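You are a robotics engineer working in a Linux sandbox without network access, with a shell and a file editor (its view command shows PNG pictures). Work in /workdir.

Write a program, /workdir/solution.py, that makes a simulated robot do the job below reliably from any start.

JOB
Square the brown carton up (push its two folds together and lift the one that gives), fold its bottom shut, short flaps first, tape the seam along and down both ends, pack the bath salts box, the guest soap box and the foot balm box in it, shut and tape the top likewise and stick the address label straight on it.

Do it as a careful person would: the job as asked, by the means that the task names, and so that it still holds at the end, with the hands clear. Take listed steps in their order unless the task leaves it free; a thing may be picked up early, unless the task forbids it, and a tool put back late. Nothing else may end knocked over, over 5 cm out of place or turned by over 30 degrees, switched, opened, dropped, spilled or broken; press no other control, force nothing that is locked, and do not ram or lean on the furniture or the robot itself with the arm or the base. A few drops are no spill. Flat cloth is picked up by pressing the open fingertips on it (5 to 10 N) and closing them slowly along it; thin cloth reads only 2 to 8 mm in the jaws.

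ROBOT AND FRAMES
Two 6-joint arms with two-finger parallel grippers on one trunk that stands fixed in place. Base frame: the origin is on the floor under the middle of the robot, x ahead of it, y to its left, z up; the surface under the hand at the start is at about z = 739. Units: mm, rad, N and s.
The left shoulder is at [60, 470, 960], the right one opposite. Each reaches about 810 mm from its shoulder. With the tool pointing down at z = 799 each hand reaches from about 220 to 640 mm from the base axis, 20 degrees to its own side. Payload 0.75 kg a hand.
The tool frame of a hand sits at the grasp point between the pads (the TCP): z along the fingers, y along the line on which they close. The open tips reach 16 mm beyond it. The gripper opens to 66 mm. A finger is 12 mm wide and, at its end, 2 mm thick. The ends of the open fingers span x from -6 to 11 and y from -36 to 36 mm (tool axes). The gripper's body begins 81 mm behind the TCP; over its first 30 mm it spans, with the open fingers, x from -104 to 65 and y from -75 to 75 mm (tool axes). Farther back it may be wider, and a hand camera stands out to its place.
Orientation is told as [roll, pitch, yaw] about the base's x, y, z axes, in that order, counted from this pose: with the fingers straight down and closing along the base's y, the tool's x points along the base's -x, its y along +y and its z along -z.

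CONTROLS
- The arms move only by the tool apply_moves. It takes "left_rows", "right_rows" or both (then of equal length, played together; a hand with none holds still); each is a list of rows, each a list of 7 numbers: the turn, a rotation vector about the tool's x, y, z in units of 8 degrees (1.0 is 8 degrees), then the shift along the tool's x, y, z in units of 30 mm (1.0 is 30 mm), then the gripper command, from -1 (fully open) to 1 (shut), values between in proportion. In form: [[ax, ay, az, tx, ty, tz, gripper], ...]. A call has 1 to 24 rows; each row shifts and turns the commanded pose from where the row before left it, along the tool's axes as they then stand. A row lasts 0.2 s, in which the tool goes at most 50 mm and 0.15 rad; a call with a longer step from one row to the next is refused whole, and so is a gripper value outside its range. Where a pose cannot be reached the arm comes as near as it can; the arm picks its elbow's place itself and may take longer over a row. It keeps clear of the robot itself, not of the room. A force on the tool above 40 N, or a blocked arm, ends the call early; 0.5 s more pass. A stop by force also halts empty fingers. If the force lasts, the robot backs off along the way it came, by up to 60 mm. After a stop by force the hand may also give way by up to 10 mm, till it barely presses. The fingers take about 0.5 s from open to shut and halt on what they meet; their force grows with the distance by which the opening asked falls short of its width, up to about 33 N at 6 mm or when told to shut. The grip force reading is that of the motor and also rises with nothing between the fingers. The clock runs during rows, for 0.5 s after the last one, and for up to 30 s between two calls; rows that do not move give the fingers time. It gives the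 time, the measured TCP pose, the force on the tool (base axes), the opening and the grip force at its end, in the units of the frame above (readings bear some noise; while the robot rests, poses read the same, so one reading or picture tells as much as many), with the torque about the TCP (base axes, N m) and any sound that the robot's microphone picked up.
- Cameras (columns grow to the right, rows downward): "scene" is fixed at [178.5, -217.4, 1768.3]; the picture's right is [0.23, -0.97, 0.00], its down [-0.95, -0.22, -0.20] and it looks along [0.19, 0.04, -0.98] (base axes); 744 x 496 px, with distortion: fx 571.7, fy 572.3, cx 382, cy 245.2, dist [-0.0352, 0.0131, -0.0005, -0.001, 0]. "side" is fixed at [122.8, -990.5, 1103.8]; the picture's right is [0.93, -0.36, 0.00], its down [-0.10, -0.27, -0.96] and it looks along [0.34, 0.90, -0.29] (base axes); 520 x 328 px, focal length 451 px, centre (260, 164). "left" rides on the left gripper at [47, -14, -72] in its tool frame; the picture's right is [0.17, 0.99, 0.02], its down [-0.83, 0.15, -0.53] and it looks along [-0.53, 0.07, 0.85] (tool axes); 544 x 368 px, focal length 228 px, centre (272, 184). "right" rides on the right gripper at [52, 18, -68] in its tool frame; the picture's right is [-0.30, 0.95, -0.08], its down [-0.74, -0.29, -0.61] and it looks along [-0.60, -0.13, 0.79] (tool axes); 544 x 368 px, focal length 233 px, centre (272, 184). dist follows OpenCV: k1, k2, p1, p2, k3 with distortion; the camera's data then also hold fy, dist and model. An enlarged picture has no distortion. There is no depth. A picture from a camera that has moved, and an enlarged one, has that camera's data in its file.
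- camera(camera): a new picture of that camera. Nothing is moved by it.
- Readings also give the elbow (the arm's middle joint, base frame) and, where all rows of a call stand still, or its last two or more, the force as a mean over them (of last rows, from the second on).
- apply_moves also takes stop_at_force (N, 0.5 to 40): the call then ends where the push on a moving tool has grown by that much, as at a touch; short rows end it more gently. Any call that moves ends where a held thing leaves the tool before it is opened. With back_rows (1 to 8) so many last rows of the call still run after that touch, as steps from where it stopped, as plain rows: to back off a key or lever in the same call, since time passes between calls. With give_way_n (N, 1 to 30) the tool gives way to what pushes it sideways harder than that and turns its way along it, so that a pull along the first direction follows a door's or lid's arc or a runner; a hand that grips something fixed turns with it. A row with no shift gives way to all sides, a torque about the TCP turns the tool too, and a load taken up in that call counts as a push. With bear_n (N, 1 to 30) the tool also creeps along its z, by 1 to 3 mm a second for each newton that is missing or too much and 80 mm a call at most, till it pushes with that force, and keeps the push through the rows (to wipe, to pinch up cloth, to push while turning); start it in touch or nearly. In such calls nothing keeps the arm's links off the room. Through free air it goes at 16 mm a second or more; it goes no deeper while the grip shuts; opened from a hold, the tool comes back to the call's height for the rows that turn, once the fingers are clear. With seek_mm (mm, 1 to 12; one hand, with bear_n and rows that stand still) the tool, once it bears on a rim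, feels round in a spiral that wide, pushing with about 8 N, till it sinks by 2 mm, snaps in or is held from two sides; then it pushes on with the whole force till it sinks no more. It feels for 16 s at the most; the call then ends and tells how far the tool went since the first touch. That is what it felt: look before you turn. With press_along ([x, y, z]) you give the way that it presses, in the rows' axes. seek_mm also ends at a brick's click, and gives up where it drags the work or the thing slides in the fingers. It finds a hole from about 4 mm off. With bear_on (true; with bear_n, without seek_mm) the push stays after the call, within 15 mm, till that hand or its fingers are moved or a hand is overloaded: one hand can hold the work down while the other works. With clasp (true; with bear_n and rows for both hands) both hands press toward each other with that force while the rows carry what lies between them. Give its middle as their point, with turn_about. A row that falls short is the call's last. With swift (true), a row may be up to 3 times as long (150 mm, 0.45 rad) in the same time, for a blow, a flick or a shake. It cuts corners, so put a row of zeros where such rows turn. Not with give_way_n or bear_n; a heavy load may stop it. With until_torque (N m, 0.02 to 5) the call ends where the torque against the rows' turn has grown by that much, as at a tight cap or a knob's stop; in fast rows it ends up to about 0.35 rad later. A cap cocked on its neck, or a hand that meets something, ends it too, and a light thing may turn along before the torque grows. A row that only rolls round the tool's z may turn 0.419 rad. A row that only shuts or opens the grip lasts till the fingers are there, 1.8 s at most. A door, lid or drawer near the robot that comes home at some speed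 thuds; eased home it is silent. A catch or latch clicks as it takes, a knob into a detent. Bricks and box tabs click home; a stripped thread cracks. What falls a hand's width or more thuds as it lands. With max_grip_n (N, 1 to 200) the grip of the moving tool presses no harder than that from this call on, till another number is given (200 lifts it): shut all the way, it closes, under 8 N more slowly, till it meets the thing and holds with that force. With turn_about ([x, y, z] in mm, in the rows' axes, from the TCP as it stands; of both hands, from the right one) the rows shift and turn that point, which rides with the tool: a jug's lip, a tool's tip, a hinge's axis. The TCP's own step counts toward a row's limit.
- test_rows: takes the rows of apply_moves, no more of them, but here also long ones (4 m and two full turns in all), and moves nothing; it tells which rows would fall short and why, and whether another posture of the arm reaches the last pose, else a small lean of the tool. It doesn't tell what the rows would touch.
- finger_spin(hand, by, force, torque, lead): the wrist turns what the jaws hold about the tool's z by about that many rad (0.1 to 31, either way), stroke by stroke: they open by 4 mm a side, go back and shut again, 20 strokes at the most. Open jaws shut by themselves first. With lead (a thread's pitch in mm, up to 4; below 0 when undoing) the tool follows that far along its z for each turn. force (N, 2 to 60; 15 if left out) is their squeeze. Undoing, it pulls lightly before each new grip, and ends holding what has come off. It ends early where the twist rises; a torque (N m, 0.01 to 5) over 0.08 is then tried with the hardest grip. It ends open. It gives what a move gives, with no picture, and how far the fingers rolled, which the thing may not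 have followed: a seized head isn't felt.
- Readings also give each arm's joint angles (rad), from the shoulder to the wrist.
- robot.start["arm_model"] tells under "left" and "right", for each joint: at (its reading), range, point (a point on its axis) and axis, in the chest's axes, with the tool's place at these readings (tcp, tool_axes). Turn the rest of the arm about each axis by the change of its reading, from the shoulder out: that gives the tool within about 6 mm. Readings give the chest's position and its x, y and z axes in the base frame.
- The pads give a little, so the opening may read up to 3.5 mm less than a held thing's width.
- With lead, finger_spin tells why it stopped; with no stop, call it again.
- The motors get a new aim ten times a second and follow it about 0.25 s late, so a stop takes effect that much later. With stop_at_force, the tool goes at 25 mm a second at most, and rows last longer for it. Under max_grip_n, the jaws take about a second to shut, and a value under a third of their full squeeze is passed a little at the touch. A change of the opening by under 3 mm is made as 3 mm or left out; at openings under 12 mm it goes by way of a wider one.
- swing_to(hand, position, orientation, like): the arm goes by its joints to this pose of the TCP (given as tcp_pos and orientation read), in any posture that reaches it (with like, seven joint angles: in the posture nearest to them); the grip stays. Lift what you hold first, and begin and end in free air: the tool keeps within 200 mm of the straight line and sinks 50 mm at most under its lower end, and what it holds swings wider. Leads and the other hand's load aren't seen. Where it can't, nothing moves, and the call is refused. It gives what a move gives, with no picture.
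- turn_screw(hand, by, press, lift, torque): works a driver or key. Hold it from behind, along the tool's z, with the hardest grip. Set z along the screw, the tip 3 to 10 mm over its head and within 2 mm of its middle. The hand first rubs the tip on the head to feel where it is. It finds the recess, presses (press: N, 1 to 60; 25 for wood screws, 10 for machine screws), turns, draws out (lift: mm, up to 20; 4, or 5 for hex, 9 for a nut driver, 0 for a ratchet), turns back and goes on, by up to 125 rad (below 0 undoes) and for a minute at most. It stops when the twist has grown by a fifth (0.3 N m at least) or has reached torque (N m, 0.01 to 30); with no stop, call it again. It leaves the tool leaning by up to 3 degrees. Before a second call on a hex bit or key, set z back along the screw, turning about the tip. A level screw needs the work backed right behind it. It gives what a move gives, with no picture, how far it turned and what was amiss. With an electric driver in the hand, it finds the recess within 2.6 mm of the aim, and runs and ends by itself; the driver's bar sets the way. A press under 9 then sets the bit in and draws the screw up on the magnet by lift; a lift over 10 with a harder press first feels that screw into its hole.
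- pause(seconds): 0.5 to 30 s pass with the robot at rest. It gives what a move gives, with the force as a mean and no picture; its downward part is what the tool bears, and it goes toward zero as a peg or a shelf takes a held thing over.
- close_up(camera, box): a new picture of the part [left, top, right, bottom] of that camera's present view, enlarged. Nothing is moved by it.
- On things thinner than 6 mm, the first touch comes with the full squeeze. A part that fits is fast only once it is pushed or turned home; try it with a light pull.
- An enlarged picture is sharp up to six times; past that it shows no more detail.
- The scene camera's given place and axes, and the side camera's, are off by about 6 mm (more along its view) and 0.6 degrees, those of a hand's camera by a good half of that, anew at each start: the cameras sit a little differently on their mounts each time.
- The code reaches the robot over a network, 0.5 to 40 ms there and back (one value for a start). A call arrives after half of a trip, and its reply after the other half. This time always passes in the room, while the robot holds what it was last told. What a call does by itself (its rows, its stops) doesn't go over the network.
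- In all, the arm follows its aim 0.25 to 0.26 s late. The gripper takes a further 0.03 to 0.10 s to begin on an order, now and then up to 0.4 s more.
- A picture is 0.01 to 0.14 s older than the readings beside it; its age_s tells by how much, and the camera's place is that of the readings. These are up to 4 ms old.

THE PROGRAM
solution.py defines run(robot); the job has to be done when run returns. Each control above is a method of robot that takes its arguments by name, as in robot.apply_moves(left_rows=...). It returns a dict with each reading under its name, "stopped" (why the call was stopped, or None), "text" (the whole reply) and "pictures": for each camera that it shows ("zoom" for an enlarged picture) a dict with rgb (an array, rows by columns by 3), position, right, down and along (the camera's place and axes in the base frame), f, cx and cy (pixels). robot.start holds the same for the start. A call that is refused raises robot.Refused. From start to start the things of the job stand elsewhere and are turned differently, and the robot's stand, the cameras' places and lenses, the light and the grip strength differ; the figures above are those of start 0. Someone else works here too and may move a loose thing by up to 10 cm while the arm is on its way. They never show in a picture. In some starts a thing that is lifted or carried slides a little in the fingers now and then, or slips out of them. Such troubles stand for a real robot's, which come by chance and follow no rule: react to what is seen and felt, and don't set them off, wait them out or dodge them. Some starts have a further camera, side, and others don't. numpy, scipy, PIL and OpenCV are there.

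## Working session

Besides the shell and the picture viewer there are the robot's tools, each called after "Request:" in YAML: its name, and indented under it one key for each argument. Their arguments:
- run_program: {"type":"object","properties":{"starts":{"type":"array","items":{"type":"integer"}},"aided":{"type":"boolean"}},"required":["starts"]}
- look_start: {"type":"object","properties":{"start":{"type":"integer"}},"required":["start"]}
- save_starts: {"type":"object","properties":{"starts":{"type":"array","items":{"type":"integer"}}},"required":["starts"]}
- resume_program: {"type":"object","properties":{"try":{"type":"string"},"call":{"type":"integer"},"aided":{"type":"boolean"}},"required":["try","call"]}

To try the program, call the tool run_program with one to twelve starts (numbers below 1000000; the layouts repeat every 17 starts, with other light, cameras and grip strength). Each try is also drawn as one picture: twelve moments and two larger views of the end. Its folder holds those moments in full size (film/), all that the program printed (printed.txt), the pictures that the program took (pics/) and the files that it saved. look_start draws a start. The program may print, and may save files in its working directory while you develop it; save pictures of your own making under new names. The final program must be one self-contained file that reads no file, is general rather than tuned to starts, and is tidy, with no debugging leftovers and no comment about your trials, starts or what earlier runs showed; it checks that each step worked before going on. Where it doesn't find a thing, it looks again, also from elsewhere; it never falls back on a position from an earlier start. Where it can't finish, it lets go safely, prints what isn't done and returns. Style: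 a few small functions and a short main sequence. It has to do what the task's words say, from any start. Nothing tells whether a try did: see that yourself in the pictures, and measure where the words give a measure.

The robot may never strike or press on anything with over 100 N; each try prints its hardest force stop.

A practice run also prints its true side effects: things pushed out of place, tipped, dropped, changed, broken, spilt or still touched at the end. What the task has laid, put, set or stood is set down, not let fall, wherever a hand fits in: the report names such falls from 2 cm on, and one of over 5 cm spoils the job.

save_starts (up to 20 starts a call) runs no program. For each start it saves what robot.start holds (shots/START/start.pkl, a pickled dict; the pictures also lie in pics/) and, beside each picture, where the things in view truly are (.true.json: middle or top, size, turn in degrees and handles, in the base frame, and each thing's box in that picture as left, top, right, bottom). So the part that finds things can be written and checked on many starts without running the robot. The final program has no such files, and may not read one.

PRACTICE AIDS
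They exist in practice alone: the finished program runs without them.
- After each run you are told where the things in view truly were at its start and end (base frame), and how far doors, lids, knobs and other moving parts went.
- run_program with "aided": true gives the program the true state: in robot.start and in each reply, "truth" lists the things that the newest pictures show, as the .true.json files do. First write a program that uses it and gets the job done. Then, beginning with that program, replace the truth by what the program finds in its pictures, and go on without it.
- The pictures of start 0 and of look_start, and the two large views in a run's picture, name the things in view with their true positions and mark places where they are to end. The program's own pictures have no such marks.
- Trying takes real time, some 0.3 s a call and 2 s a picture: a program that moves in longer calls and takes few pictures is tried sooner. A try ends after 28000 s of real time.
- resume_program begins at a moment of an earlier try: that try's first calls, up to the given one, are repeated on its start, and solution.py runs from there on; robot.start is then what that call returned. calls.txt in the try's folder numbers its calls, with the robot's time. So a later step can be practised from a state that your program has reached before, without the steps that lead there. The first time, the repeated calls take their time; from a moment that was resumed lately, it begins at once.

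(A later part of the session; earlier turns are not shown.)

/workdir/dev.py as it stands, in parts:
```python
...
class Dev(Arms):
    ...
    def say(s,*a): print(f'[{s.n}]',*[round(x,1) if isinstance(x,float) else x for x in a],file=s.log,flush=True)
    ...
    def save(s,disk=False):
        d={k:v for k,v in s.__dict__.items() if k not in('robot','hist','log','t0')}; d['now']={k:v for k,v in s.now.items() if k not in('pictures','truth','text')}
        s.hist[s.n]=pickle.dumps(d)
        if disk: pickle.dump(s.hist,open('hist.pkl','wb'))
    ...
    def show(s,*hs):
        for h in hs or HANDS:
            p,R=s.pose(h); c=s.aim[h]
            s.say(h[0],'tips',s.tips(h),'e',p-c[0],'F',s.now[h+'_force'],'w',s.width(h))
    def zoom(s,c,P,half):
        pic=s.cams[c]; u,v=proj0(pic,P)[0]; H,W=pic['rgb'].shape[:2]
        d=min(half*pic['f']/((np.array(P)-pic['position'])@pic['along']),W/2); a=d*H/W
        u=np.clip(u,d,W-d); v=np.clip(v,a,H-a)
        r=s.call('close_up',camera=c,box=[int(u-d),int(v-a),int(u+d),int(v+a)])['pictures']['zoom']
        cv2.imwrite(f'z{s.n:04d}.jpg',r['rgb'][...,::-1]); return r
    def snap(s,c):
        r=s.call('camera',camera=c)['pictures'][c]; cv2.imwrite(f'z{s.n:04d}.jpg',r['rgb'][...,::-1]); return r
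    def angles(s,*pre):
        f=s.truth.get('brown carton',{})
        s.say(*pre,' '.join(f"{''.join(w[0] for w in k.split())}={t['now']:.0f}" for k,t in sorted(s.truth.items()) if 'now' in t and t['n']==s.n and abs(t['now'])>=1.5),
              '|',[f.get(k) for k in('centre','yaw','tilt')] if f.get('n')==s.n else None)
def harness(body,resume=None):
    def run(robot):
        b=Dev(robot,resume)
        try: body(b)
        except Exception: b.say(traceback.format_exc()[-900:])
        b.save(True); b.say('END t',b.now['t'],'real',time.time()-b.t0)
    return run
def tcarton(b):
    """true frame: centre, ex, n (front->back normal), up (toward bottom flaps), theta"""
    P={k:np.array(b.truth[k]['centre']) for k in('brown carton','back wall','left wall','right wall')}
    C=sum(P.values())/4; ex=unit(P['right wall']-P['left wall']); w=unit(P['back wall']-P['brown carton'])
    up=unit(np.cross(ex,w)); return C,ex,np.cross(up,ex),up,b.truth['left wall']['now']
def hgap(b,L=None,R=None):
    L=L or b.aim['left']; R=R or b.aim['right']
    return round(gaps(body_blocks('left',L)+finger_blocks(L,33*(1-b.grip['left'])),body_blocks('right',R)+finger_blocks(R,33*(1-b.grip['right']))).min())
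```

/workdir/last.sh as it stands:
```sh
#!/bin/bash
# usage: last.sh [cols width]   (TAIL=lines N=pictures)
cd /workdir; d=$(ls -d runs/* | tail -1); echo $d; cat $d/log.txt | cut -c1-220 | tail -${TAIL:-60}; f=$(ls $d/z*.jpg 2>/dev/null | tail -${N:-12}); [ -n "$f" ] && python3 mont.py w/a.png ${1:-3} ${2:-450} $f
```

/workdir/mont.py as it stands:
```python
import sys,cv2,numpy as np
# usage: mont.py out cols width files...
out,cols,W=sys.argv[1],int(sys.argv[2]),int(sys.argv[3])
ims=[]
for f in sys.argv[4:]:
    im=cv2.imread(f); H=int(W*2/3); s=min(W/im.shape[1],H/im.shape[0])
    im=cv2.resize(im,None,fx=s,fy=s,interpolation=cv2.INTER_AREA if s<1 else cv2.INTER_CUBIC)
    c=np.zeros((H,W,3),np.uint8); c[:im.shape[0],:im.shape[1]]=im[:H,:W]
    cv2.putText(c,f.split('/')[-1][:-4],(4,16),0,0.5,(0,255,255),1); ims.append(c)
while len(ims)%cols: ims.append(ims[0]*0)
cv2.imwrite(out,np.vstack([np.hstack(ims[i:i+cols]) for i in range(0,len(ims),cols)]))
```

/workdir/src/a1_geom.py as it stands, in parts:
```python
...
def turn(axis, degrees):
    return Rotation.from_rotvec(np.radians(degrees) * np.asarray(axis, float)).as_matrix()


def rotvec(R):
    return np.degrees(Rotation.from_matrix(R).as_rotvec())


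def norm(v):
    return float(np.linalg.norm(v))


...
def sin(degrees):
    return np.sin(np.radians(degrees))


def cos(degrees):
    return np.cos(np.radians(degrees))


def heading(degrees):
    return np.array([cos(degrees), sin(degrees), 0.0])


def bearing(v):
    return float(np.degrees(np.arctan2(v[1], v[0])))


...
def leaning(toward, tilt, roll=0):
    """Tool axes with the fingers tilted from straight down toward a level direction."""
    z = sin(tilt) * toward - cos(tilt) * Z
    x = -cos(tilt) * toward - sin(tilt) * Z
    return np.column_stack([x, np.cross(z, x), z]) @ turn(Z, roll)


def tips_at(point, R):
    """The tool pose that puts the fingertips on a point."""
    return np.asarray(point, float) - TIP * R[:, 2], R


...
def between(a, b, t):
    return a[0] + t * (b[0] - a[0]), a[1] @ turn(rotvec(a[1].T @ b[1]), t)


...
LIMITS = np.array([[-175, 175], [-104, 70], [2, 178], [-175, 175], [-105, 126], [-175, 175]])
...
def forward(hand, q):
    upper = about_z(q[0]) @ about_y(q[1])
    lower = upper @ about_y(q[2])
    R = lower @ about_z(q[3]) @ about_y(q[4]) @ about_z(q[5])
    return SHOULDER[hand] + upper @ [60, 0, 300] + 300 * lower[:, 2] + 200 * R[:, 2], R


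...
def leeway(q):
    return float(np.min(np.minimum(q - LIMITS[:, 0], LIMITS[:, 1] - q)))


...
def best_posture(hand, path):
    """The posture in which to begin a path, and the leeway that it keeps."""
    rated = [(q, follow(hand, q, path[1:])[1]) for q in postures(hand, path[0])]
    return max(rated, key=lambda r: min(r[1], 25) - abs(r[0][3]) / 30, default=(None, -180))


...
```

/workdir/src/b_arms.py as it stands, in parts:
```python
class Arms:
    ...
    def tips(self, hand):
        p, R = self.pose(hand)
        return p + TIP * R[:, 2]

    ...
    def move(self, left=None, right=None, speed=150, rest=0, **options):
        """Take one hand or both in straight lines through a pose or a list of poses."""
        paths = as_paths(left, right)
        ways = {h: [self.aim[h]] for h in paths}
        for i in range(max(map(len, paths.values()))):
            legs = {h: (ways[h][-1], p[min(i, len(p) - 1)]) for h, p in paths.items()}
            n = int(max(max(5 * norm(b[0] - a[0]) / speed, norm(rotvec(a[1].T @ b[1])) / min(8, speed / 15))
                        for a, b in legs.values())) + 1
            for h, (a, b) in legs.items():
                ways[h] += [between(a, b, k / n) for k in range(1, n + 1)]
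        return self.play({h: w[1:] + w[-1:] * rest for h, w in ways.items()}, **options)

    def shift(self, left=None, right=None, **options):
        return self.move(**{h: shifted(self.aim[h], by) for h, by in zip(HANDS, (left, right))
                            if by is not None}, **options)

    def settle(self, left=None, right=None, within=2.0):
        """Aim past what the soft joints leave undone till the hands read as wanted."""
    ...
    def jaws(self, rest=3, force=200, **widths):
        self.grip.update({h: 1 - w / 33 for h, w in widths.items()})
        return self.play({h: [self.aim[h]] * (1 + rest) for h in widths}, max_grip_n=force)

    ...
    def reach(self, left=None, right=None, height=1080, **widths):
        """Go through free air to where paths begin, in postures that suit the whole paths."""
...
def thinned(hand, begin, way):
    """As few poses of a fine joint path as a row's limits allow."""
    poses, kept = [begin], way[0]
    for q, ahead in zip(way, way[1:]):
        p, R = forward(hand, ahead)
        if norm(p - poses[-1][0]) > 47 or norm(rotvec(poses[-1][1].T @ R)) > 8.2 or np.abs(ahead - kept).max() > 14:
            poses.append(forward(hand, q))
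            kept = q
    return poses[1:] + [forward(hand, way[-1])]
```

Request:
resume_program:
  try: "027_start8"
  call: 54
  aided: true

```text
start 8: the program ran to its end; ended at 117 s after 15 calls; force stops 0; side effects: gift carton back is still touched; gift carton left bottom is still touched; picture: runs/029_start8/film.png
truly, at the start (base frame, mm): brown carton middle [495.0, -66.0, 741.0], turned -76.0 degrees; bath salts box middle [458.0, 141.0, 758.0], turned -160.0 degrees; brown carton inside top [451.0, -77.0, 818.0], turned -76.0 degrees; guest soap box middle [328.0, 153.0, 754.0], turned -63.0 degrees; foot balm box middle [361.0, 325.0, 756.0], turned 5.0 degrees; address label middle [503.0, 329.0, 814.0], turned -91.0 degrees; brown carton front bottom flap middle [408.0, -88.0, 741.0], turned to 0.0 degrees (shut 90.0, open 0.0); brown carton left bottom flap middle [404.0, -53.0, 747.0], turned to 0.0 degrees (shut 90.0, open 0.0); brown carton back bottom flap middle [445.0, -233.0, 750.0], turned to 0.0 degrees (shut 90.0, open 0.0); brown carton left wall middle [486.0, -32.0, 747.0], turned to 2.0 degrees (shut 90.0, open 0.0); label feeder middle [529.0, 328.0, 777.0], turned -91.0 degrees; brown carton back wall middle [531.0, -212.0, 750.0], turned to 178.0 degrees (shut 90.0, open 0.0); brown carton right bottom flap middle [457.0, -266.0, 744.0], turned to -0.0 degrees (shut 90.0, open 0.0); brown carton right wall middle [540.0, -246.0, 744.0], turned to 2.0 degrees (shut 90.0, open 0.0); brown carton left top flap middle [569.0, -11.0, 747.0], turned to 0.0 degrees (shut 90.0, open 0.0); brown carton front top flap middle [581.0, -45.0, 741.0], turned to 0.0 degrees (shut 90.0, open 0.0)
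truly, at the end (base frame, mm): brown carton middle [367.0, -225.0, 873.0], turned -65.0 degrees; bath salts box middle [458.0, 141.0, 758.0], turned -160.0 degrees; brown carton inside top [439.0, -192.0, 913.0], turned -65.0 degrees; guest soap box middle [328.0, 153.0, 754.0], turned -63.0 degrees; foot balm box middle [361.0, 325.0, 756.0], turned 5.0 degrees; address label middle [503.0, 329.0, 814.0], turned -91.0 degrees; brown carton back bottom flap middle [487.0, -121.0, 954.0], turned to -1.5 degrees (shut 90.0, open 0.0); brown carton left bottom flap middle [384.0, -73.0, 954.0], turned to 4.7 degrees (shut 90.0, open 0.0); brown carton back wall middle [481.0, -123.0, 865.0], turned to 72.4 degrees (shut 90.0, open 0.0); brown carton left wall middle [377.0, -73.0, 869.0], turned to 107.6 degrees (shut 90.0, open 0.0); brown carton back top flap middle [474.0, -126.0, 777.0], turned to 4.9 degrees (shut 90.0, open 0.0); brown carton right bottom flap middle [475.0, -273.0, 954.0], turned to 0.9 degrees (shut 90.0, open 0.0); brown carton right wall middle [471.0, -275.0, 869.0], turned to 107.6 degrees (shut 90.0, open 0.0); brown carton front bottom flap middle [372.0, -223.0, 962.0], turned to 0.2 degrees (shut 90.0, open 0.0); brown carton left top flap middle [373.0, -74.0, 784.0], turned to -1.5 degrees (shut 90.0, open 0.0); brown carton right top flap middle [467.0, -278.0, 784.0], turned to -0.0 degrees (shut 90.0, open 0.0)
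truly, parts that move: brown carton front bottom flap turns from 90 (shut) to 0 (open) degrees: 0 at the start, 0 to 0.2 on the way, 0.2 at the end; brown carton left bottom flap turns from 90 (shut) to 0 (open) degrees: 0 at the start, -0.6 to 6.5 on the way, 4.7 at the end; brown carton back bottom flap turns from 90 (shut) to 0 (open) degrees: 0 at the start, -1.5 to 0 on the way, -1.5 at the end; brown carton left wall turns from 90 (shut) to 0 (open) degrees: 2 at the start, 2 to 128.9 on the way, 107.6 at the end; brown carton back wall turns from 90 (shut) to 0 (open) degrees: 178 at the start, 51.1 to 178 on the way, 72.4 at the end; brown carton right bottom flap turns from 90 (shut) to 0 (open) degrees: -0 at the start, -0 to 0.9 on the way, 0.9 at the end; brown carton right wall turns from 90 (shut) to 0 (open) degrees: 2 at the start, 2 to 128.9 on the way, 107.6 at the end; brown carton left top flap turns from 90 (shut) to 0 (open) degrees: 0 at the start, -1.5 to 0 on the way, -1.5 at the end
```

```bash
cd /workdir && ./last.sh
```

```text
runs/029_start8
[55] [ 409.2 -151.2  869. ] [ 0.4 -0.9  0. ] [0. 0. 1.]
[55] (array([-56. ,  15.7, 107.8, -14.9,  -8.8, -76.4]), 5.0673219609919045) [39, 23, 18, 7, 8, 18, 22, 29, 25, 24] [-0.8 -0.6 -0. ]
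[57] btf=5 bw=93 lw=87 rw=87 | [[338.0, -179.0, 874.0], -65.0, 93]
[58] cmd 15 btf=5 bw=84 lbf=5 lw=96 rw=96 | [[349.0, -201.0, 874.0], -65.0, 93]
[58] l tips [410.5 -39.9 972.3] e [ 0.6  4.1 -2.1] F [-4.7, 5.9, 2.5] w 0.0
[59] STOP ["left hand out of reach, approached as far as the arm can: row 1 (row 1: the arm can't take that pose from this posture; short by 5.0 mm and 0.017 rad)"]
[59] cmd 30 btf=5 bw=81 lbf=6 lw=99 rw=99 | [[353.0, -208.0, 874.0], -65.0, 93]
[59] l tips [410.6 -42.9 971.8] e [0. 0. 0.] F [-4.0, 5.3, 3.0] w 0.0
[60] STOP ["left hand out of reach, approached as far as the arm can: row 1 (row 1: the arm can't take that pose from this posture; short by 8.0 mm and 0.017 rad)"]
[60] cmd 45 btf=5 bw=78 lbf=6 lw=102 rw=102 | [[357.0, -213.0, 873.0], -65.0, 93]
[60] l tips [411.2 -45.8 970.4] e [0. 0. 0.] F [-4.7, 5.6, 2.8] w 0.0
[61] STOP ["left hand out of reach, approached as far as the arm can: row 1 (row 1: the arm can't take that pose from this posture; short by 8.0 mm and 0.017 rad)"]
[61] cmd 60 btf=5 bw=77 lbf=6 lw=103 rw=103 | [[358.0, -215.0, 873.0], -65.0, 93]
[61] l tips [409.4 -49.  969.2] e [0. 0. 0.] F [-3.0, 6.0, 2.7] w 0.0
[62] cmd 75 bbf=-2 btf=5 bw=51 lbf=4 lw=129 rw=129 | [[411.0, -259.0, 872.0], -65.0, 93]
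[62] l tips [399.4 -98.2 933.1] e [-4.8 -2.8 -1. ] F [-5.5, 7.3, -0.7] w 0.0
[63] cmd 90 bbf=-2 btf=5 bw=52 lbf=2 lw=128 rw=128 | [[410.0, -258.0, 872.0], -65.0, 93]
[63] l tips [ 394.7 -102.8  916.6] e [-2.8 -1.1 -2. ] F [-4.9, 7.9, 0.7] w 0.0
[65] STOP ["left hand out of reach, approached as far as the arm can: row 5 (row 5: the arm can't take that pose from this posture; short by 5.0 mm and 0.017 rad)"]
[65] rel bbf=-2 btf=5 bw=68 lbf=3 lw=112 rw=112 | [[375.0, -234.0, 873.0], -66.0, 93]
[66] STOP ["left hand out of reach, approached as far as the arm can: row 1 (row 1: the arm can't take that pose from this posture; short by 27.0 mm and 0.087 rad)"]
[66] 120 bbf=-2 btf=5 bw=70 lbf=3 lw=110 rw=110 | [[371.0, -230.0, 873.0], -66.0, 93]
[66] l tips [409.5 -51.5 960.5] e [0. 0. 0.] F [1.9, -5.6, -3.4] w 0.0
[68] STOP ["left hand out of reach, approached as far as the arm can: row 10 (row 10: the arm can't take that pose from this posture; short by 6.0 mm and 0.017 rad)"]
[68] rel bbf=-2 btf=5 bw=72 lbf=5 ltf=-2 lw=108 rw=108 | [[367.0, -225.0, 873.0], -65.0, 93]
[69] END t 117.2 real 31.0
```

View /workdir/w/a.png

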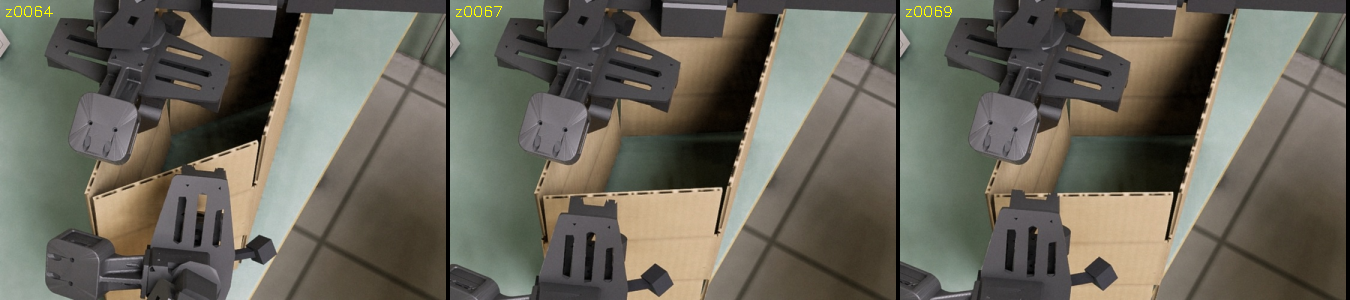

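```bash
cd /workdir && python3 - <<'E'
s=open('src/a1_geom.py').read()
s=s.replace("return float(np.min(np.minimum(q - LIMITS[:, 0], LIMITS[:, 1] - q)))",'''"""Degrees left to the nearest joint limit, or to a wrist too straight to steer."""
    return float(min(*(q - LIMITS[:, 0]), *(LIMITS[:, 1] - q), abs(q[4]) - 12))''')
open('src/a1_geom.py','w').write(s)
E
cat > solution.py <<'E'
import sys
sys.path.insert(0,'/workdir')
from dev import *
def body(b):
    C,ex,n,up,th=tcarton(b); T=b.v['T']
    b.shift(left=-60*ex+40*Z,right=np.r_[420-C[0],-115-C[1],4]); b.shift(right=-12*Z); b.jaws(right=30); b.shift(right=60*Z-8*n);  b.shift(right=60*Z-18*n); b.angles()
    C,ex,n,up,th=tcarton(b); ex=heading(bearing(ex)); n=np.cross(Z,ex); b.say(C,ex,up)
    def fl(s,a,out=3):
        r=np.interp(a,[45,90,120],[60,45,25])
        i=s*ex; p=C-110*i+46.7*Z+r*(cos(a)*Z+sin(a)*i)+out*(sin(a)*Z-cos(a)*i)
        return tips_at(p,leaning(i,np.interp(a,[0,90],[30,16]),180))
    A=list(range(0,121,15))
    L=[fl(1,0,25)]+[fl(1,a) for a in A]; R=[fl(-1,0,25)]+[fl(-1,a) for a in A]
    b.say(best_posture('left',L),best_posture('right',R),[hgap(b,l,r) for l,r in zip(L,R)])
    b.reach(L,R,height=1070,left_width=66,right_width=66); b.settle(L[0],R[0]); b.angles(); b.show()
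    for k in range(2,8):
        assert b.move(L[k],R[k],speed=60); b.angles('cmd',A[k-1]); b.show()
        if k in(4,7): b.zoom('scene',C+60*Z,200)
    b.shift(60*Z-30*ex,60*Z+30*ex); b.angles('rel')
    b.zoom('scene',C+60*Z,200)
run=harness(body,('027_start8',54))
E
```

```text
(no output)
```

Request:
resume_program:
  try: "027_start8"
  call: 54
  aided: true

```text
start 8: the program ran to its end; ended at 105 s after 6 calls; force stops 0; side effects: gift carton back bottom is still touched; picture: runs/030_start8/film.png
truly, at the start (base frame, mm): brown carton middle [495.0, -66.0, 741.0], turned -76.0 degrees; bath salts box middle [458.0, 141.0, 758.0], turned -160.0 degrees; brown carton inside top [451.0, -77.0, 818.0], turned -76.0 degrees; guest soap box middle [328.0, 153.0, 754.0], turned -63.0 degrees; foot balm box middle [361.0, 325.0, 756.0], turned 5.0 degrees; address label middle [503.0, 329.0, 814.0], turned -91.0 degrees; brown carton front bottom flap middle [408.0, -88.0, 741.0], turned to 0.0 degrees (shut 90.0, open 0.0); brown carton left bottom flap middle [404.0, -53.0, 747.0], turned to 0.0 degrees (shut 90.0, open 0.0); brown carton back bottom flap middle [445.0, -233.0, 750.0], turned to 0.0 degrees (shut 90.0, open 0.0); brown carton left wall middle [486.0, -32.0, 747.0], turned to 2.0 degrees (shut 90.0, open 0.0); label feeder middle [529.0, 328.0, 777.0], turned -91.0 degrees; brown carton back wall middle [531.0, -212.0, 750.0], turned to 178.0 degrees (shut 90.0, open 0.0); brown carton right bottom flap middle [457.0, -266.0, 744.0], turned to -0.0 degrees (shut 90.0, open 0.0); brown carton right wall middle [540.0, -246.0, 744.0], turned to 2.0 degrees (shut 90.0, open 0.0); brown carton left top flap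 middle [569.0, -11.0, 747.0], turned to 0.0 degrees (shut 90.0, open 0.0); brown carton front top flap middle [581.0, -45.0, 741.0], turned to 0.0 degrees (shut 90.0, open 0.0)
truly, at the end (base frame, mm): brown carton middle [344.0, -148.0, 866.0], turned -65.0 degrees; bath salts box middle [458.0, 141.0, 758.0], turned -160.0 degrees; brown carton inside top [413.0, -115.0, 910.0], turned -65.0 degrees; guest soap box middle [328.0, 153.0, 754.0], turned -63.0 degrees; foot balm box middle [361.0, 325.0, 756.0], turned 5.0 degrees; address label middle [503.0, 329.0, 814.0], turned -91.0 degrees; brown carton back bottom flap middle [487.0, -91.0, 955.0], turned to -0.5 degrees (shut 90.0, open 0.0); brown carton back wall middle [487.0, -91.0, 866.0], turned to 93.5 degrees (shut 90.0, open 0.0); brown carton right bottom flap middle [462.0, -220.0, 951.0], turned to 0.9 degrees (shut 90.0, open 0.0); brown carton left bottom flap middle [368.0, -17.0, 951.0], turned to -0.6 degrees (shut 90.0, open 0.0); brown carton front bottom flap middle [344.0, -148.0, 955.0], turned to 0.2 degrees (shut 90.0, open 0.0); brown carton right wall middle [463.0, -220.0, 866.0], turned to 86.5 degrees (shut 90.0, open 0.0); brown carton left wall middle [368.0, -18.0, 866.0], turned to 86.5 degrees (shut 90.0, open 0.0); brown carton back top flap middle [486.0, -91.0, 777.0], turned to 1.3 degrees (shut 90.0, open 0.0); brown carton left top flap middle [368.0, -18.0, 781.0], turned to 0.0 degrees (shut 90.0, open 0.0); brown carton right top flap middle [462.0, -221.0, 781.0], turned to -0.0 degrees (shut 90.0, open 0.0)
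truly, parts that move: brown carton front bottom flap turns from 90 (shut) to 0 (open) degrees: 0 at the start, 0 to 0.2 on the way, 0.2 at the end; brown carton left bottom flap turns from 90 (shut) to 0 (open) degrees: 0 at the start, -0.6 to 0 on the way, -0.6 at the end; brown carton back bottom flap turns from 90 (shut) to 0 (open) degrees: 0 at the start, -0.8 to 0 on the way, -0.5 at the end; brown carton left wall turns from 90 (shut) to 0 (open) degrees: 2 at the start, 2 to 87.7 on the way, 86.5 at the end; brown carton back wall turns from 90 (shut) to 0 (open) degrees: 178 at the start, 92.3 to 178 on the way, 93.5 at the end; brown carton right bottom flap turns from 90 (shut) to 0 (open) degrees: -0 at the start, -0 to 0.9 on the way, 0.9 at the end; brown carton right wall turns from 90 (shut) to 0 (open) degrees: 2 at the start, 2 to 87.7 on the way, 86.5 at the end; brown carton left top flap turns from 90 (shut) to 0 (open) degrees: 0 at the start, 0 to 0 on the way, 0 at the end
```

```bash
cd /workdir && ./last.sh
```

```text
runs/030_start8
[59] STOP ['right hand out of reach, approached as far as the arm can: row 2 (row 2: the arm is stretched; short by 21.0 mm and 0.0 rad)']
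[59] bw=94 lw=86 rw=86 | [[344.0, -148.0, 866.0], -65.0, 90]
[59] [ 415.5 -119.2  866. ] [ 0.4 -0.9  0. ] [-0.  0.  1.]
[59] (array([ -55.7,   19. ,   83.5,   -6.1,   48.1, -168. ]), 2.4368219855983853) (array([15.9, 24.9, 74.1, 29.6, 86.8, 77.5]), 39.21011244838424) [207, 169, 138, 107, 77, 60, 50, 48, 68, 90]
[60]  line 48, in run
    try: body(b)
         ~~~~^^^
  File "solution.py", line 15, in body
    b.reach(L,R,height=1070,left_width=66,right_width=66); b.settle(L[0],R[0]); b.angles(); b.show()
    ~~~~~~~^^^^^^^^^^^^^^^^^^^^^^^^^^^^^^^^^^^^^^^^^^^^^^
  File "/workdir/src/b_arms.py", line 99, in reach
    if not self.play(ways):
           ~~~~~~~~~^^^^^^
  File "/workdir/src/b_arms.py", line 38, in play
    reply = self.call("apply_moves", **rows, **options)
  File "/workdir/dev.py", line 24, in call
    r=Arms.call(s,name,**kw); s.note(r)
  File "/workdir/src/b_arms.py", line 11, in call
    reply = getattr(self.robot, control)(**arguments)
           ~~~~~~~~~~~~^^
Refused: row 1 steps farther than a row can; nothing moved

[60] END t 104.7 real 6.3
```

View /workdir/w/a.png

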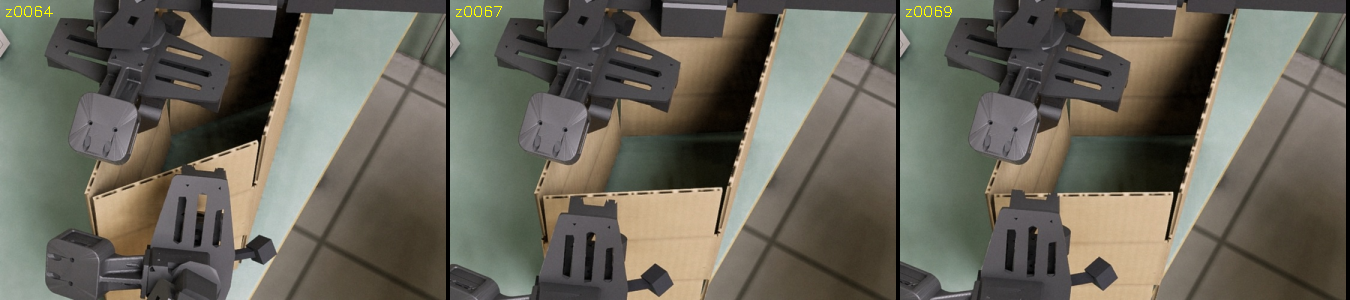

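```bash
cd /workdir && python3 - <<'E'
s=open('src/b_arms.py').read()
s=s.replace("    return poses[1:] + [forward(hand, way[-1])]\n",'''    poses.append(forward(hand, way[-1]))
    return [between(a, b, (k + 1) / n) for a, b in zip(poses, poses[1:])
            for n in [row_count(a, b, 48, 8.4)] for k in range(n)]


def row_count(a, b, step, angle):
    return int(max(norm(b[0] - a[0]) / step, norm(rotvec(a[1].T @ b[1])) / angle)) + 1
''')
s=s.replace('''int(max(max(5 * norm(b[0] - a[0]) / speed, norm(rotvec(a[1].T @ b[1])) / min(8, speed / 15))
                        for a, b in legs.values())) + 1''','max(row_count(a, b, speed / 5, min(8, speed / 15)) for a, b in legs.values())')
open('src/b_arms.py','w').write(s)
s=open('solution.py').read()
s=s.replace("b.shift(right=60*Z-18*n);","b.move(right=(b.aim['right'][0]+70*Z-15*n,turn(ex,15)@b.aim['right'][1]));")
open('solution.py','w').write(s)
s=open('last.sh').read()
s=s.replace('cd /workdir;','cd /workdir; python3 -c "from PIL import Image; Image.new(\'RGB\',(8,8)).save(\'w/a.png\')";')
open('last.sh','w').write(s)
E
```

```text
(no output)
```

Request:
resume_program:
  try: "027_start8"
  call: 54
  aided: true

```text
start 8: the program ran to its end; ended at 121 s after 19 calls; force stops 0; side effects: gift carton back bottom is still touched; gift carton front bottom is still touched; gift carton left bottom is still touched; gift carton right bottom is still touched; picture: runs/031_start8/film.png
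truly, at the start (base frame, mm): brown carton middle [495.0, -66.0, 741.0], turned -76.0 degrees; bath salts box middle [458.0, 141.0, 758.0], turned -160.0 degrees; brown carton inside top [451.0, -77.0, 818.0], turned -76.0 degrees; guest soap box middle [328.0, 153.0, 754.0], turned -63.0 degrees; foot balm box middle [361.0, 325.0, 756.0], turned 5.0 degrees; address label middle [503.0, 329.0, 814.0], turned -91.0 degrees; brown carton front bottom flap middle [408.0, -88.0, 741.0], turned to 0.0 degrees (shut 90.0, open 0.0); brown carton left bottom flap middle [404.0, -53.0, 747.0], turned to 0.0 degrees (shut 90.0, open 0.0); brown carton back bottom flap middle [445.0, -233.0, 750.0], turned to 0.0 degrees (shut 90.0, open 0.0); brown carton left wall middle [486.0, -32.0, 747.0], turned to 2.0 degrees (shut 90.0, open 0.0); label feeder middle [529.0, 328.0, 777.0], turned -91.0 degrees; brown carton back wall middle [531.0, -212.0, 750.0], turned to 178.0 degrees (shut 90.0, open 0.0); brown carton right bottom flap middle [457.0, -266.0, 744.0], turned to -0.0 degrees (shut 90.0, open 0.0); brown carton right wall middle [540.0, -246.0, 744.0], turned to 2.0 degrees (shut 90.0, open 0.0); brown carton left top flap middle [569.0, -11.0, 747.0], turned to 0.0 degrees (shut 90.0, open 0.0); brown carton front top flap middle [581.0, -45.0, 741.0], turned to 0.0 degrees (shut 90.0, open 0.0)
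truly, at the end (base frame, mm): brown carton middle [375.0, -191.0, 873.0], turned -1.0 degrees; bath salts box middle [458.0, 141.0, 758.0], turned -160.0 degrees; brown carton inside top [375.0, -112.0, 913.0], turned -1.0 degrees; guest soap box middle [328.0, 153.0, 754.0], turned -63.0 degrees; foot balm box middle [361.0, 325.0, 756.0], turned 5.0 degrees; address label middle [503.0, 329.0, 814.0], turned -91.0 degrees; brown carton back bottom flap middle [459.0, -59.0, 957.0], turned to -1.3 degrees (shut 90.0, open 0.0); brown carton front bottom flap middle [372.0, -187.0, 962.0], turned to -1.4 degrees (shut 90.0, open 0.0); brown carton right bottom flap middle [526.0, -125.0, 958.0], turned to 1.6 degrees (shut 90.0, open 0.0); brown carton left bottom flap middle [305.0, -122.0, 953.0], turned to 1.5 degrees (shut 90.0, open 0.0); brown carton back wall middle [461.0, -65.0, 868.0], turned to 124.3 degrees (shut 90.0, open 0.0); brown carton right wall middle [529.0, -130.0, 873.0], turned to 55.7 degrees (shut 90.0, open 0.0); brown carton left wall middle [306.0, -126.0, 868.0], turned to 55.7 degrees (shut 90.0, open 0.0); brown carton front top flap middle [377.0, -196.0, 784.0], turned to -0.3 degrees (shut 90.0, open 0.0); brown carton back top flap middle [463.0, -70.0, 779.0], turned to 0.9 degrees (shut 90.0, open 0.0); brown carton right top flap middle [531.0, -135.0, 789.0], turned to -0.0 degrees (shut 90.0, open 0.0)
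truly, parts that move: brown carton front bottom flap turns from 90 (shut) to 0 (open) degrees: 0 at the start, -2.7 to 0.2 on the way, -1.4 at the end; brown carton left bottom flap turns from 90 (shut) to 0 (open) degrees: 0 at the start, -0.6 to 6.1 on the way, 1.5 at the end; brown carton back bottom flap turns from 90 (shut) to 0 (open) degrees: 0 at the start, -1.9 to 0 on the way, -1.3 at the end; brown carton left wall turns from 90 (shut) to 0 (open) degrees: 2 at the start, 2 to 87.7 on the way, 55.7 at the end; brown carton back wall turns from 90 (shut) to 0 (open) degrees: 178 at the start, 92.3 to 178 on the way, 124.3 at the end; brown carton right bottom flap turns from 90 (shut) to 0 (open) degrees: -0 at the start, -0 to 7.1 on the way, 1.6 at the end; brown carton right wall turns from 90 (shut) to 0 (open) degrees: 2 at the start, 2 to 87.7 on the way, 55.7 at the end; brown carton left top flap turns from 90 (shut) to 0 (open) degrees: 0 at the start, 0 to 0 on the way, 0 at the end
```

```bash
cd /workdir && ./last.sh
```

```text
runs/031_start8
[59] btf=2 bw=94 lw=86 rw=86 | [[345.0, -147.0, 866.0], -65.0, 90]
[59] [ 416.  -118.5  866. ] [ 0.4 -0.9  0. ] [-0.  0.  1.]
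[59] (array([ -55.4,   18.9,   83.5,   -6.5,   48.1, -167.2]), 2.954178696805144) (array([16. , 24.8, 74.3, 29.7, 86.5, 77.8]), 39.478932144243174) [207, 169, 138, 107, 77, 60, 50, 48, 68, 90]
[63] bw=94 lw=86 rw=86 | [[345.0, -147.0, 866.0], -65.0, 90]
[63] l tips [358.7   3.4 973.5] e [-1.5  0.2 -1.9] F [-3.6, 5.1, -0.9] w 65.6
[63] r tips [ 472.3 -239.8  973.5] e [-1.2 -2.5 -1.5] F [-7.8, -1.6, -3.0] w 65.6
[64] cmd 15 bw=116 lbf=6 lw=64 rbf=7 rw=64 | [[358.0, -154.0, 866.0], -37.0, 90]
[64] l tips [374.1 -27.6 969.6] e [-1.   2.5 -1.8] F [-5.4, 7.9, -1.2] w 65.6
[64] r tips [ 463.5 -215.2  963.1] e [ 6.7 -8.4 -8.4] F [9.5, 2.2, 0.9] w 65.6
[65] cmd 30 bw=133 lbf=3 lw=47 rbf=4 rw=47 | [[382.0, -144.0, 866.0], -20.0, 90]
[65] l tips [380.3 -42.  965.1] e [-1.   1.4 -1. ] F [-6.6, 8.3, -1.4] w 65.6
[65] r tips [ 456.1 -198.2  959.5] e [ 5.5 -4.8 -6.7] F [10.1, 3.2, 1.5] w 65.6
[66] cmd 45 bbf=-2 bw=143 fbf=-2 lbf=4 lw=37 rbf=4 rw=37 | [[376.0, -146.0, 866.0], -13.0, 90]
[66] l tips [384.5 -54.9 956. ] e [-2.3  0.3 -1.3] F [-6.5, 10.0, -2.1] w 65.6
[66] r tips [ 452.8 -187.2  957.1] e [ 7.5 -5.7 -0.3] F [8.0, 2.0, 5.0] w 65.6
[68] cmd 60 bbf=-2 bw=143 fbf=-3 lbf=3 lw=37 rbf=4 rw=37 | [[369.0, -166.0, 866.0], 2.0, 90]
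[68] l tips [389.1 -59.  940.8] e [-0.1  1.4 -2. ] F [-6.0, 10.4, -2.0] w 65.6
[68] r tips [ 449.4 -180.6  948. ] e [ 6.4 -4.4  5.1] F [4.5, 0.5, 3.9] w 65.6
[69] cmd 75 bw=145 fbf=-2 lbf=2 lw=35 rbf=3 rw=35 | [[368.0, -173.0, 866.0], 6.0, 90]
[69] l tips [389.8 -61.  927.1] e [-0.   0.7 -1.4] F [-6.9, 11.2, -1.1] w 65.6
[69] r tips [ 449.2 -180.   936. ] e [ 6.6 -5.1  7.4] F [-0.6, -2.4, 4.6] w 65.9
[70] cmd 90 bw=144 lbf=2 lw=36 rbf=2 rw=36 | [[367.0, -173.0, 866.0], 7.0, 90]
[70] l tips [389.  -58.8 913.7] e [ 0.3  0.6 -2. ] F [-7.6, 10.8, -2.3] w 65.6
[70] r tips [ 448.9 -181.3  923.4] e [ 5.3 -4.   7.7] F [1.9, 0.2, 3.1] w 65.9
[72] rel bw=124 lbf=2 lw=56 rbf=2 rw=56 | [[375.0, -191.0, 873.0], -1.0, 93]
[73] END t 121.5 real 24.6
```

View /workdir/w/a.png

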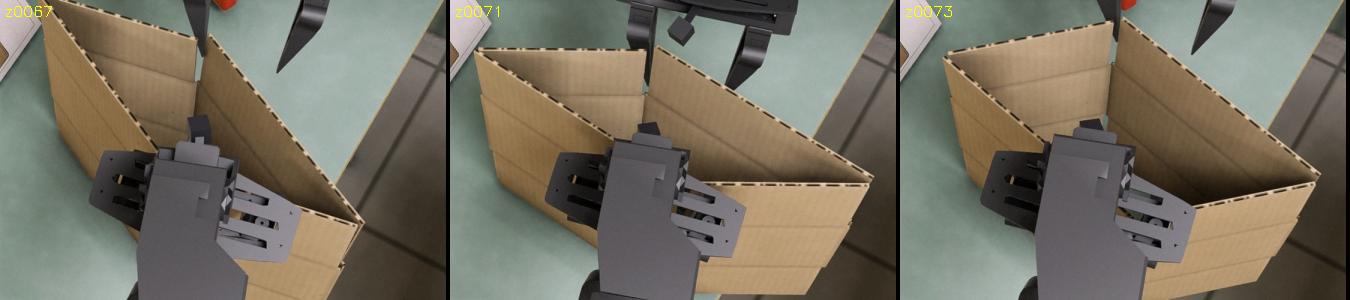

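```bash
cd /workdir && cat > solution.py <<'E'
import sys
sys.path.insert(0,'/workdir')
from dev import *
def body(b):
    C,ex,n,up,th=tcarton(b); ex=heading(bearing(ex)); n=np.cross(Z,ex)
    def rep(tag):
        t=b.truth; F=np.array([ex,n,Z])
        b.say(tag,'t',b.now['t'],'L',F@(b.tips('left')-C),'R',F@(b.tips('right')-C),'lw',(F@(t['left wall']['centre']-C))[:2],'rw',(F@(t['right wall']['centre']-C))[:2],[t[k]['now'] for k in('left wall','left bottom flap','right bottom flap')],(F@b.now['left_force']))
    b.shift(15*ex,-18*ex); rep('')
    for k in range(7):
        b.shift(1.5*ex,-2*ex); rep(k)
    for k in range(3):
        b.shift(0*ex,0*ex,rest=5); rep('wait')
    b.zoom('scene',C+100*Z+110*ex,100)
run=harness(body,('031_start8',63))
E
```

```text
(no output)
```

Request:
resume_program:
  try: "031_start8"
  call: 63
  aided: true

```text
start 8: the program ran to its end; ended at 125 s after 12 calls; force stops 0; side effects: gift carton left bottom is still touched; gift carton right bottom is still touched; picture: runs/032_start8/film.png
truly, at the start (base frame, mm): brown carton middle [495.0, -66.0, 741.0], turned -76.0 degrees; bath salts box middle [458.0, 141.0, 758.0], turned -160.0 degrees; brown carton inside top [451.0, -77.0, 818.0], turned -76.0 degrees; guest soap box middle [328.0, 153.0, 754.0], turned -63.0 degrees; foot balm box middle [361.0, 325.0, 756.0], turned 5.0 degrees; address label middle [503.0, 329.0, 814.0], turned -91.0 degrees; brown carton front bottom flap middle [408.0, -88.0, 741.0], turned to 0.0 degrees (shut 90.0, open 0.0); brown carton left bottom flap middle [404.0, -53.0, 747.0], turned to 0.0 degrees (shut 90.0, open 0.0); brown carton back bottom flap middle [445.0, -233.0, 750.0], turned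 to 0.0 degrees (shut 90.0, open 0.0); brown carton left wall middle [486.0, -32.0, 747.0], turned to 2.0 degrees (shut 90.0, open 0.0); label feeder middle [529.0, 328.0, 777.0], turned -91.0 degrees; brown carton back wall middle [531.0, -212.0, 750.0], turned to 178.0 degrees (shut 90.0, open 0.0); brown carton right bottom flap middle [457.0, -266.0, 744.0], turned to -0.0 degrees (shut 90.0, open 0.0); brown carton right wall middle [540.0, -246.0, 744.0], turned to 2.0 degrees (shut 90.0, open 0.0); brown carton left top flap middle [569.0, -11.0, 747.0], turned to 0.0 degrees (shut 90.0, open 0.0); brown carton front top flap middle [581.0, -45.0, 741.0], turned to 0.0 degrees (shut 90.0, open 0.0)
truly, at the end (base frame, mm): brown carton middle [348.0, -151.0, 866.0], turned -59.0 degrees; bath salts box middle [458.0, 141.0, 758.0], turned -160.0 degrees; brown carton inside top [414.0, -112.0, 910.0], turned -59.0 degrees; guest soap box middle [328.0, 153.0, 754.0], turned -63.0 degrees; foot balm box middle [361.0, 325.0, 756.0], turned 5.0 degrees; address label middle [503.0, 329.0, 814.0], turned -91.0 degrees; brown carton left bottom flap middle [363.0, -27.0, 950.0], turned to 9.8 degrees (shut 90.0, open 0.0); brown carton right bottom flap middle [471.0, -209.0, 950.0], turned to 8.1 degrees (shut 90.0, open 0.0); brown carton right wall middle [474.0, -214.0, 866.0], turned to 84.8 degrees (shut 90.0, open 0.0); brown carton left wall middle [360.0, -21.0, 866.0], turned to 84.8 degrees (shut 90.0, open 0.0); brown carton back bottom flap middle [487.0, -84.0, 955.0], turned to -0.8 degrees (shut 90.0, open 0.0); brown carton front bottom flap middle [348.0, -151.0, 955.0], turned to 0.2 degrees (shut 90.0, open 0.0); brown carton back wall middle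 [486.0, -85.0, 866.0], turned to 95.2 degrees (shut 90.0, open 0.0); brown carton right top flap middle [473.0, -214.0, 781.0], turned to -0.0 degrees (shut 90.0, open 0.0); brown carton left top flap middle [360.0, -21.0, 781.0], turned to 0.0 degrees (shut 90.0, open 0.0); brown carton back top flap middle [485.0, -85.0, 777.0], turned to 1.3 degrees (shut 90.0, open 0.0)
truly, parts that move: brown carton front bottom flap turns from 90 (shut) to 0 (open) degrees: 0 at the start, 0 to 0.2 on the way, 0.2 at the end; brown carton left bottom flap turns from 90 (shut) to 0 (open) degrees: 0 at the start, -0.6 to 9.8 on the way, 9.8 at the end; brown carton back bottom flap turns from 90 (shut) to 0 (open) degrees: 0 at the start, -0.8 to 0 on the way, -0.8 at the end; brown carton left wall turns from 90 (shut) to 0 (open) degrees: 2 at the start, 2 to 87.7 on the way, 84.8 at the end; brown carton back wall turns from 90 (shut) to 0 (open) degrees: 178 at the start, 92.3 to 178 on the way, 95.2 at the end; brown carton right bottom flap turns from 90 (shut) to 0 (open) degrees: -0 at the start, -0 to 8.1 on the way, 8.1 at the end; brown carton right wall turns from 90 (shut) to 0 (open) degrees: 2 at the start, 2 to 87.7 on the way, 84.8 at the end; brown carton left top flap turns from 90 (shut) to 0 (open) degrees: 0 at the start, 0 to 0 on the way, 0 at the end
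```

```bash
cd /workdir && ./last.sh 1 600
```

```text
runs/032_start8
[64]  t 115.1 L [-121.3    1.3  108.1] R [117.6   1.4 106.9] lw [-112.6   -6.3] rw [109.7  12. ] [86.0, 2.7, 2.7] [-7.5 -1.5 -1.5]
[65] 0 t 115.8 L [-121.     0.9  107.1] R [117.5   1.5 106.5] lw [-112.6   -6.3] rw [110.6  11.6] [85.9, 3.0, 2.8] [-7.7 -1.4 -1.6]
[66] 1 t 116.5 L [-118.5    1.5  108. ] R [116.5   1.8 106.4] lw [-112.6   -6.3] rw [110.6  11.6] [85.8, 4.8, 3.6] [-8.3 -0.8 -0.5]
[67] 2 t 117.2 L [-116.7    1.9  107.9] R [115.5   2.  106.5] lw [-112.1   -7.6] rw [110.6  11.6] [85.4, 6.0, 4.6] [-8.  -1.3 -1.7]
[68] 3 t 117.9 L [-115.2    1.9  108.1] R [114.5   2.3 106.3] lw [-111.6   -8.9] rw [111.   12.5] [84.9, 6.5, 5.5] [-9.4 -1.7 -0.6]
[69] 4 t 118.6 L [-114.     2.1  107.9] R [113.4   2.6 106.2] lw [-111.6   -8.9] rw [111.   12.5] [84.9, 7.5, 6.5] [-9.8 -1.5 -0.9]
[70] 5 t 119.3 L [-112.8    2.6  107.8] R [112.2   2.7 106. ] lw [-112.    -9.8] rw [111.   12.5] [84.9, 8.6, 7.5] [-10.   -1.6  -1.3]
[71] 6 t 120.0 L [-111.2    2.6  107.9] R [111.3   3.1 106.2] lw [-112.    -9.8] rw [111.   12.5] [84.8, 9.8, 8.1] [-8.9 -0.8 -1.1]
[72] wait t 121.8 L [-111.2    2.6  107.9] R [111.3   3.2 106.2] lw [-112.    -9.8] rw [111.   12.5] [84.8, 9.8, 8.1] [-9.3 -1.3 -1.2]
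[73] wait t 123.5 L [-111.2    2.6  107.9] R [111.3   3.2 106.2] lw [-112.    -9.8] rw [111.   12.5] [84.8, 9.8, 8.1] [-9.5 -0.7  0.2]
[74] wait t 125.2 L [-111.2    2.6  107.9] R [111.3   3.2 106.2] lw [-112.    -9.8] rw [111.   12.5] [84.8, 9.8, 8.1] [-9.6 -0.4 -1.9]
[75] END t 125.2 real 15.0
```

View /workdir/w/a.png

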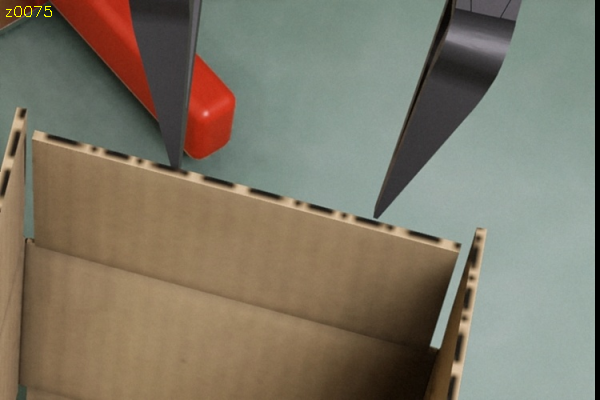

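```bash
cd /workdir && cat > solution.py <<'E'
import sys
sys.path.insert(0,'/workdir')
from dev import *
def body(b):
    C,ex,n,up,th=tcarton(b); ex=heading(-64); n=np.cross(Z,ex)
    def rep(tag):
        t=b.truth; F=np.array([ex,n,Z])
        b.say(tag,'L',F@(b.tips('left')-C),'R',F@(b.tips('right')-C),'lw',(F@(t['left wall']['centre']-C))[:2],'rw',(F@(t['right wall']['centre']-C))[:2],[t[k]['now'] for k in('left wall','left bottom flap','right bottom flap')],(F@b.now['left_force']))
    b.snap('right'); b.snap('left')
    for k in range(10):
        b.shift(3*ex-(1+.3*k)*Z,-3*ex-(1+.3*k)*Z,speed=20); rep(k)
    b.zoom('scene',C+100*Z,200)
run=harness(body,('032_start8',74))
E
```

```text
(no output)
```

Request:
resume_program:
  try: "032_start8"
  call: 74
  aided: true

```text
start 8: the program ran to its end; ended at 133 s after 13 calls; force stops 0; side effects: gift carton left bottom is still touched; gift carton front bottom is still touched; gift carton back bottom is still touched; gift carton right bottom is still touched; picture: runs/033_start8/film.png
truly, at the start (base frame, mm): brown carton middle [495.0, -66.0, 741.0], turned -76.0 degrees; bath salts box middle [458.0, 141.0, 758.0], turned -160.0 degrees; brown carton inside top [451.0, -77.0, 818.0], turned -76.0 degrees; guest soap box middle [328.0, 153.0, 754.0], turned -63.0 degrees; foot balm box middle [361.0, 325.0, 756.0], turned 5.0 degrees; address label middle [503.0, 329.0, 814.0], turned -91.0 degrees; brown carton front bottom flap middle [408.0, -88.0, 741.0], turned to 0.0 degrees (shut 90.0, open 0.0); brown carton left bottom flap middle [404.0, -53.0, 747.0], turned to 0.0 degrees (shut 90.0, open 0.0); brown carton back bottom flap middle [445.0, -233.0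, 750.0], turned to 0.0 degrees (shut 90.0, open 0.0); brown carton left wall middle [486.0, -32.0, 747.0], turned to 2.0 degrees (shut 90.0, open 0.0); label feeder middle [529.0, 328.0, 777.0], turned -91.0 degrees; brown carton back wall middle [531.0, -212.0, 750.0], turned to 178.0 degrees (shut 90.0, open 0.0); brown carton right bottom flap middle [457.0, -266.0, 744.0], turned to -0.0 degrees (shut 90.0, open 0.0); brown carton right wall middle [540.0, -246.0, 744.0], turned to 2.0 degrees (shut 90.0, open 0.0); brown carton left top flap middle [569.0, -11.0, 747.0], turned to 0.0 degrees (shut 90.0, open 0.0); brown carton front top flap middle [581.0, -45.0, 741.0], turned to 0.0 degrees (shut 90.0, open 0.0)
truly, at the end (base frame, mm): brown carton middle [382.0, -143.0, 866.0], turned -17.0 degrees; bath salts box middle [458.0, 141.0, 758.0], turned -160.0 degrees; brown carton inside top [404.0, -69.0, 910.0], turned -17.0 degrees; guest soap box middle [328.0, 153.0, 754.0], turned -63.0 degrees; foot balm box middle [361.0, 325.0, 756.0], turned 5.0 degrees; address label middle [503.0, 329.0, 814.0], turned -91.0 degrees; brown carton left bottom flap middle [344.0, -75.0, 951.0], turned to 3.8 degrees (shut 90.0, open 0.0); brown carton front bottom flap middle [382.0, -144.0, 954.0], turned to -2.7 degrees (shut 90.0, open 0.0); brown carton left wall middle [343.0, -73.0, 866.0], turned to 44.1 degrees (shut 90.0, open 0.0); brown carton right bottom flap middle [554.0, -137.0, 950.0], turned to 4.0 degrees (shut 90.0, open 0.0); brown carton back bottom flap middle [517.0, -69.0, 955.0], turned to -1.0 degrees (shut 90.0, open 0.0); brown carton right wall middle [556.0, -139.0, 866.0], turned to 44.1 degrees (shut 90.0, open 0.0); brown carton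 back wall middle [517.0, -70.0, 866.0], turned to 135.9 degrees (shut 90.0, open 0.0); brown carton left top flap middle [343.0, -73.0, 781.0], turned to 0.0 degrees (shut 90.0, open 0.0); brown carton front top flap middle [382.0, -144.0, 777.0], turned to -2.2 degrees (shut 90.0, open 0.0); brown carton right top flap middle [556.0, -140.0, 781.0], turned to -0.0 degrees (shut 90.0, open 0.0)
truly, parts that move: brown carton front bottom flap turns from 90 (shut) to 0 (open) degrees: 0 at the start, -2.7 to 0.2 on the way, -2.7 at the end; brown carton left bottom flap turns from 90 (shut) to 0 (open) degrees: 0 at the start, -0.6 to 9.8 on the way, 3.8 at the end; brown carton back bottom flap turns from 90 (shut) to 0 (open) degrees: 0 at the start, -2.7 to 0 on the way, -1 at the end; brown carton left wall turns from 90 (shut) to 0 (open) degrees: 2 at the start, 2 to 86.5 on the way, 44.1 at the end; brown carton back wall turns from 90 (shut) to 0 (open) degrees: 178 at the start, 93.5 to 178 on the way, 135.9 at the end; brown carton right bottom flap turns from 90 (shut) to 0 (open) degrees: -0 at the start, -0 to 9.9 on the way, 4 at the end; brown carton right wall turns from 90 (shut) to 0 (open) degrees: 2 at the start, 2 to 86.5 on the way, 44.1 at the end; brown carton left top flap turns from 90 (shut) to 0 (open) degrees: 0 at the start, 0 to 0 on the way, 0 at the end
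```

```bash
cd /workdir && ./last.sh
```

```text
runs/033_start8
[77] 0 L [-107.2    3.9  106.6] R [107.9   0.5 106. ] lw [-103.6  -37.4] rw [107.7  35.4] [71.7, 6.6, 8.3] [-8.8 -0.4 -1.4]
[78] 1 L [-104.3    0.5  106.7] R [106.7   1.6 105.9] lw [-100.   -41.3] rw [107.1  43.4] [68.7, 5.5, 8.0] [-9.5 -1.6 -0.2]
[79] 2 L [-101.5    0.8  104.6] R [106.4   2.5 105.8] lw [-98.2 -42.2] rw [107.6  44.3] [66.9, 6.2, 8.6] [-11.9  -1.9   0.7]
[80] 3 L [-99.7   0.9 102.4] R [106.2   2.6 106. ] lw [-96.4 -43.1] rw [108.9  44.8] [65.1, 6.4, 9.1] [-12.   -2.9   0. ]
[81] 4 L [-96.   -2.5  99.7] R [105.8   3.4 106.6] lw [-93.2 -48. ] rw [109.3  45.7] [62.3, 6.5, 9.6] [-12.8  -2.9  -0.9]
[82] 5 L [-94.4  -2.7  96.5] R [105.6   4.2 106.8] lw [-91.4 -48.9] rw [110.2  47.5] [60.8, 6.7, 9.9] [-12.8  -1.9   0.1]
[83] 6 L [-89.4  -1.2  95.6] R [ 86.2   1.4 101.6] lw [-80.7 -42.9] rw [ 80.5 112. ] [49.3, 2.2, 2.1] [-8.6 -1.9  1.1]
[84] 7 L [-86.6  -1.4  91.5] R [ 84.8   2.3 101.1] lw [-78.1 -44.3] rw [ 81.  112.9] [47.9, 3.0, 2.4] [-10.6  -2.3  -0.3]
[85] 8 L [-83.   -2.8  89.3] R [82.3  3.1 99.4] lw [-75.4 -45.6] rw [ 80.5 114.3] [46.0, 3.6, 3.6] [-10.3  -2.1   0.5]
[86] 9 L [-80.3  -2.5  84.9] R [80.3  3.6 97.4] lw [-72.7 -46.9] rw [ 80.  115.6] [44.1, 3.8, 4.0] [-9.5 -1.4  0.2]
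[87] END t 133.2 real 14.9
```

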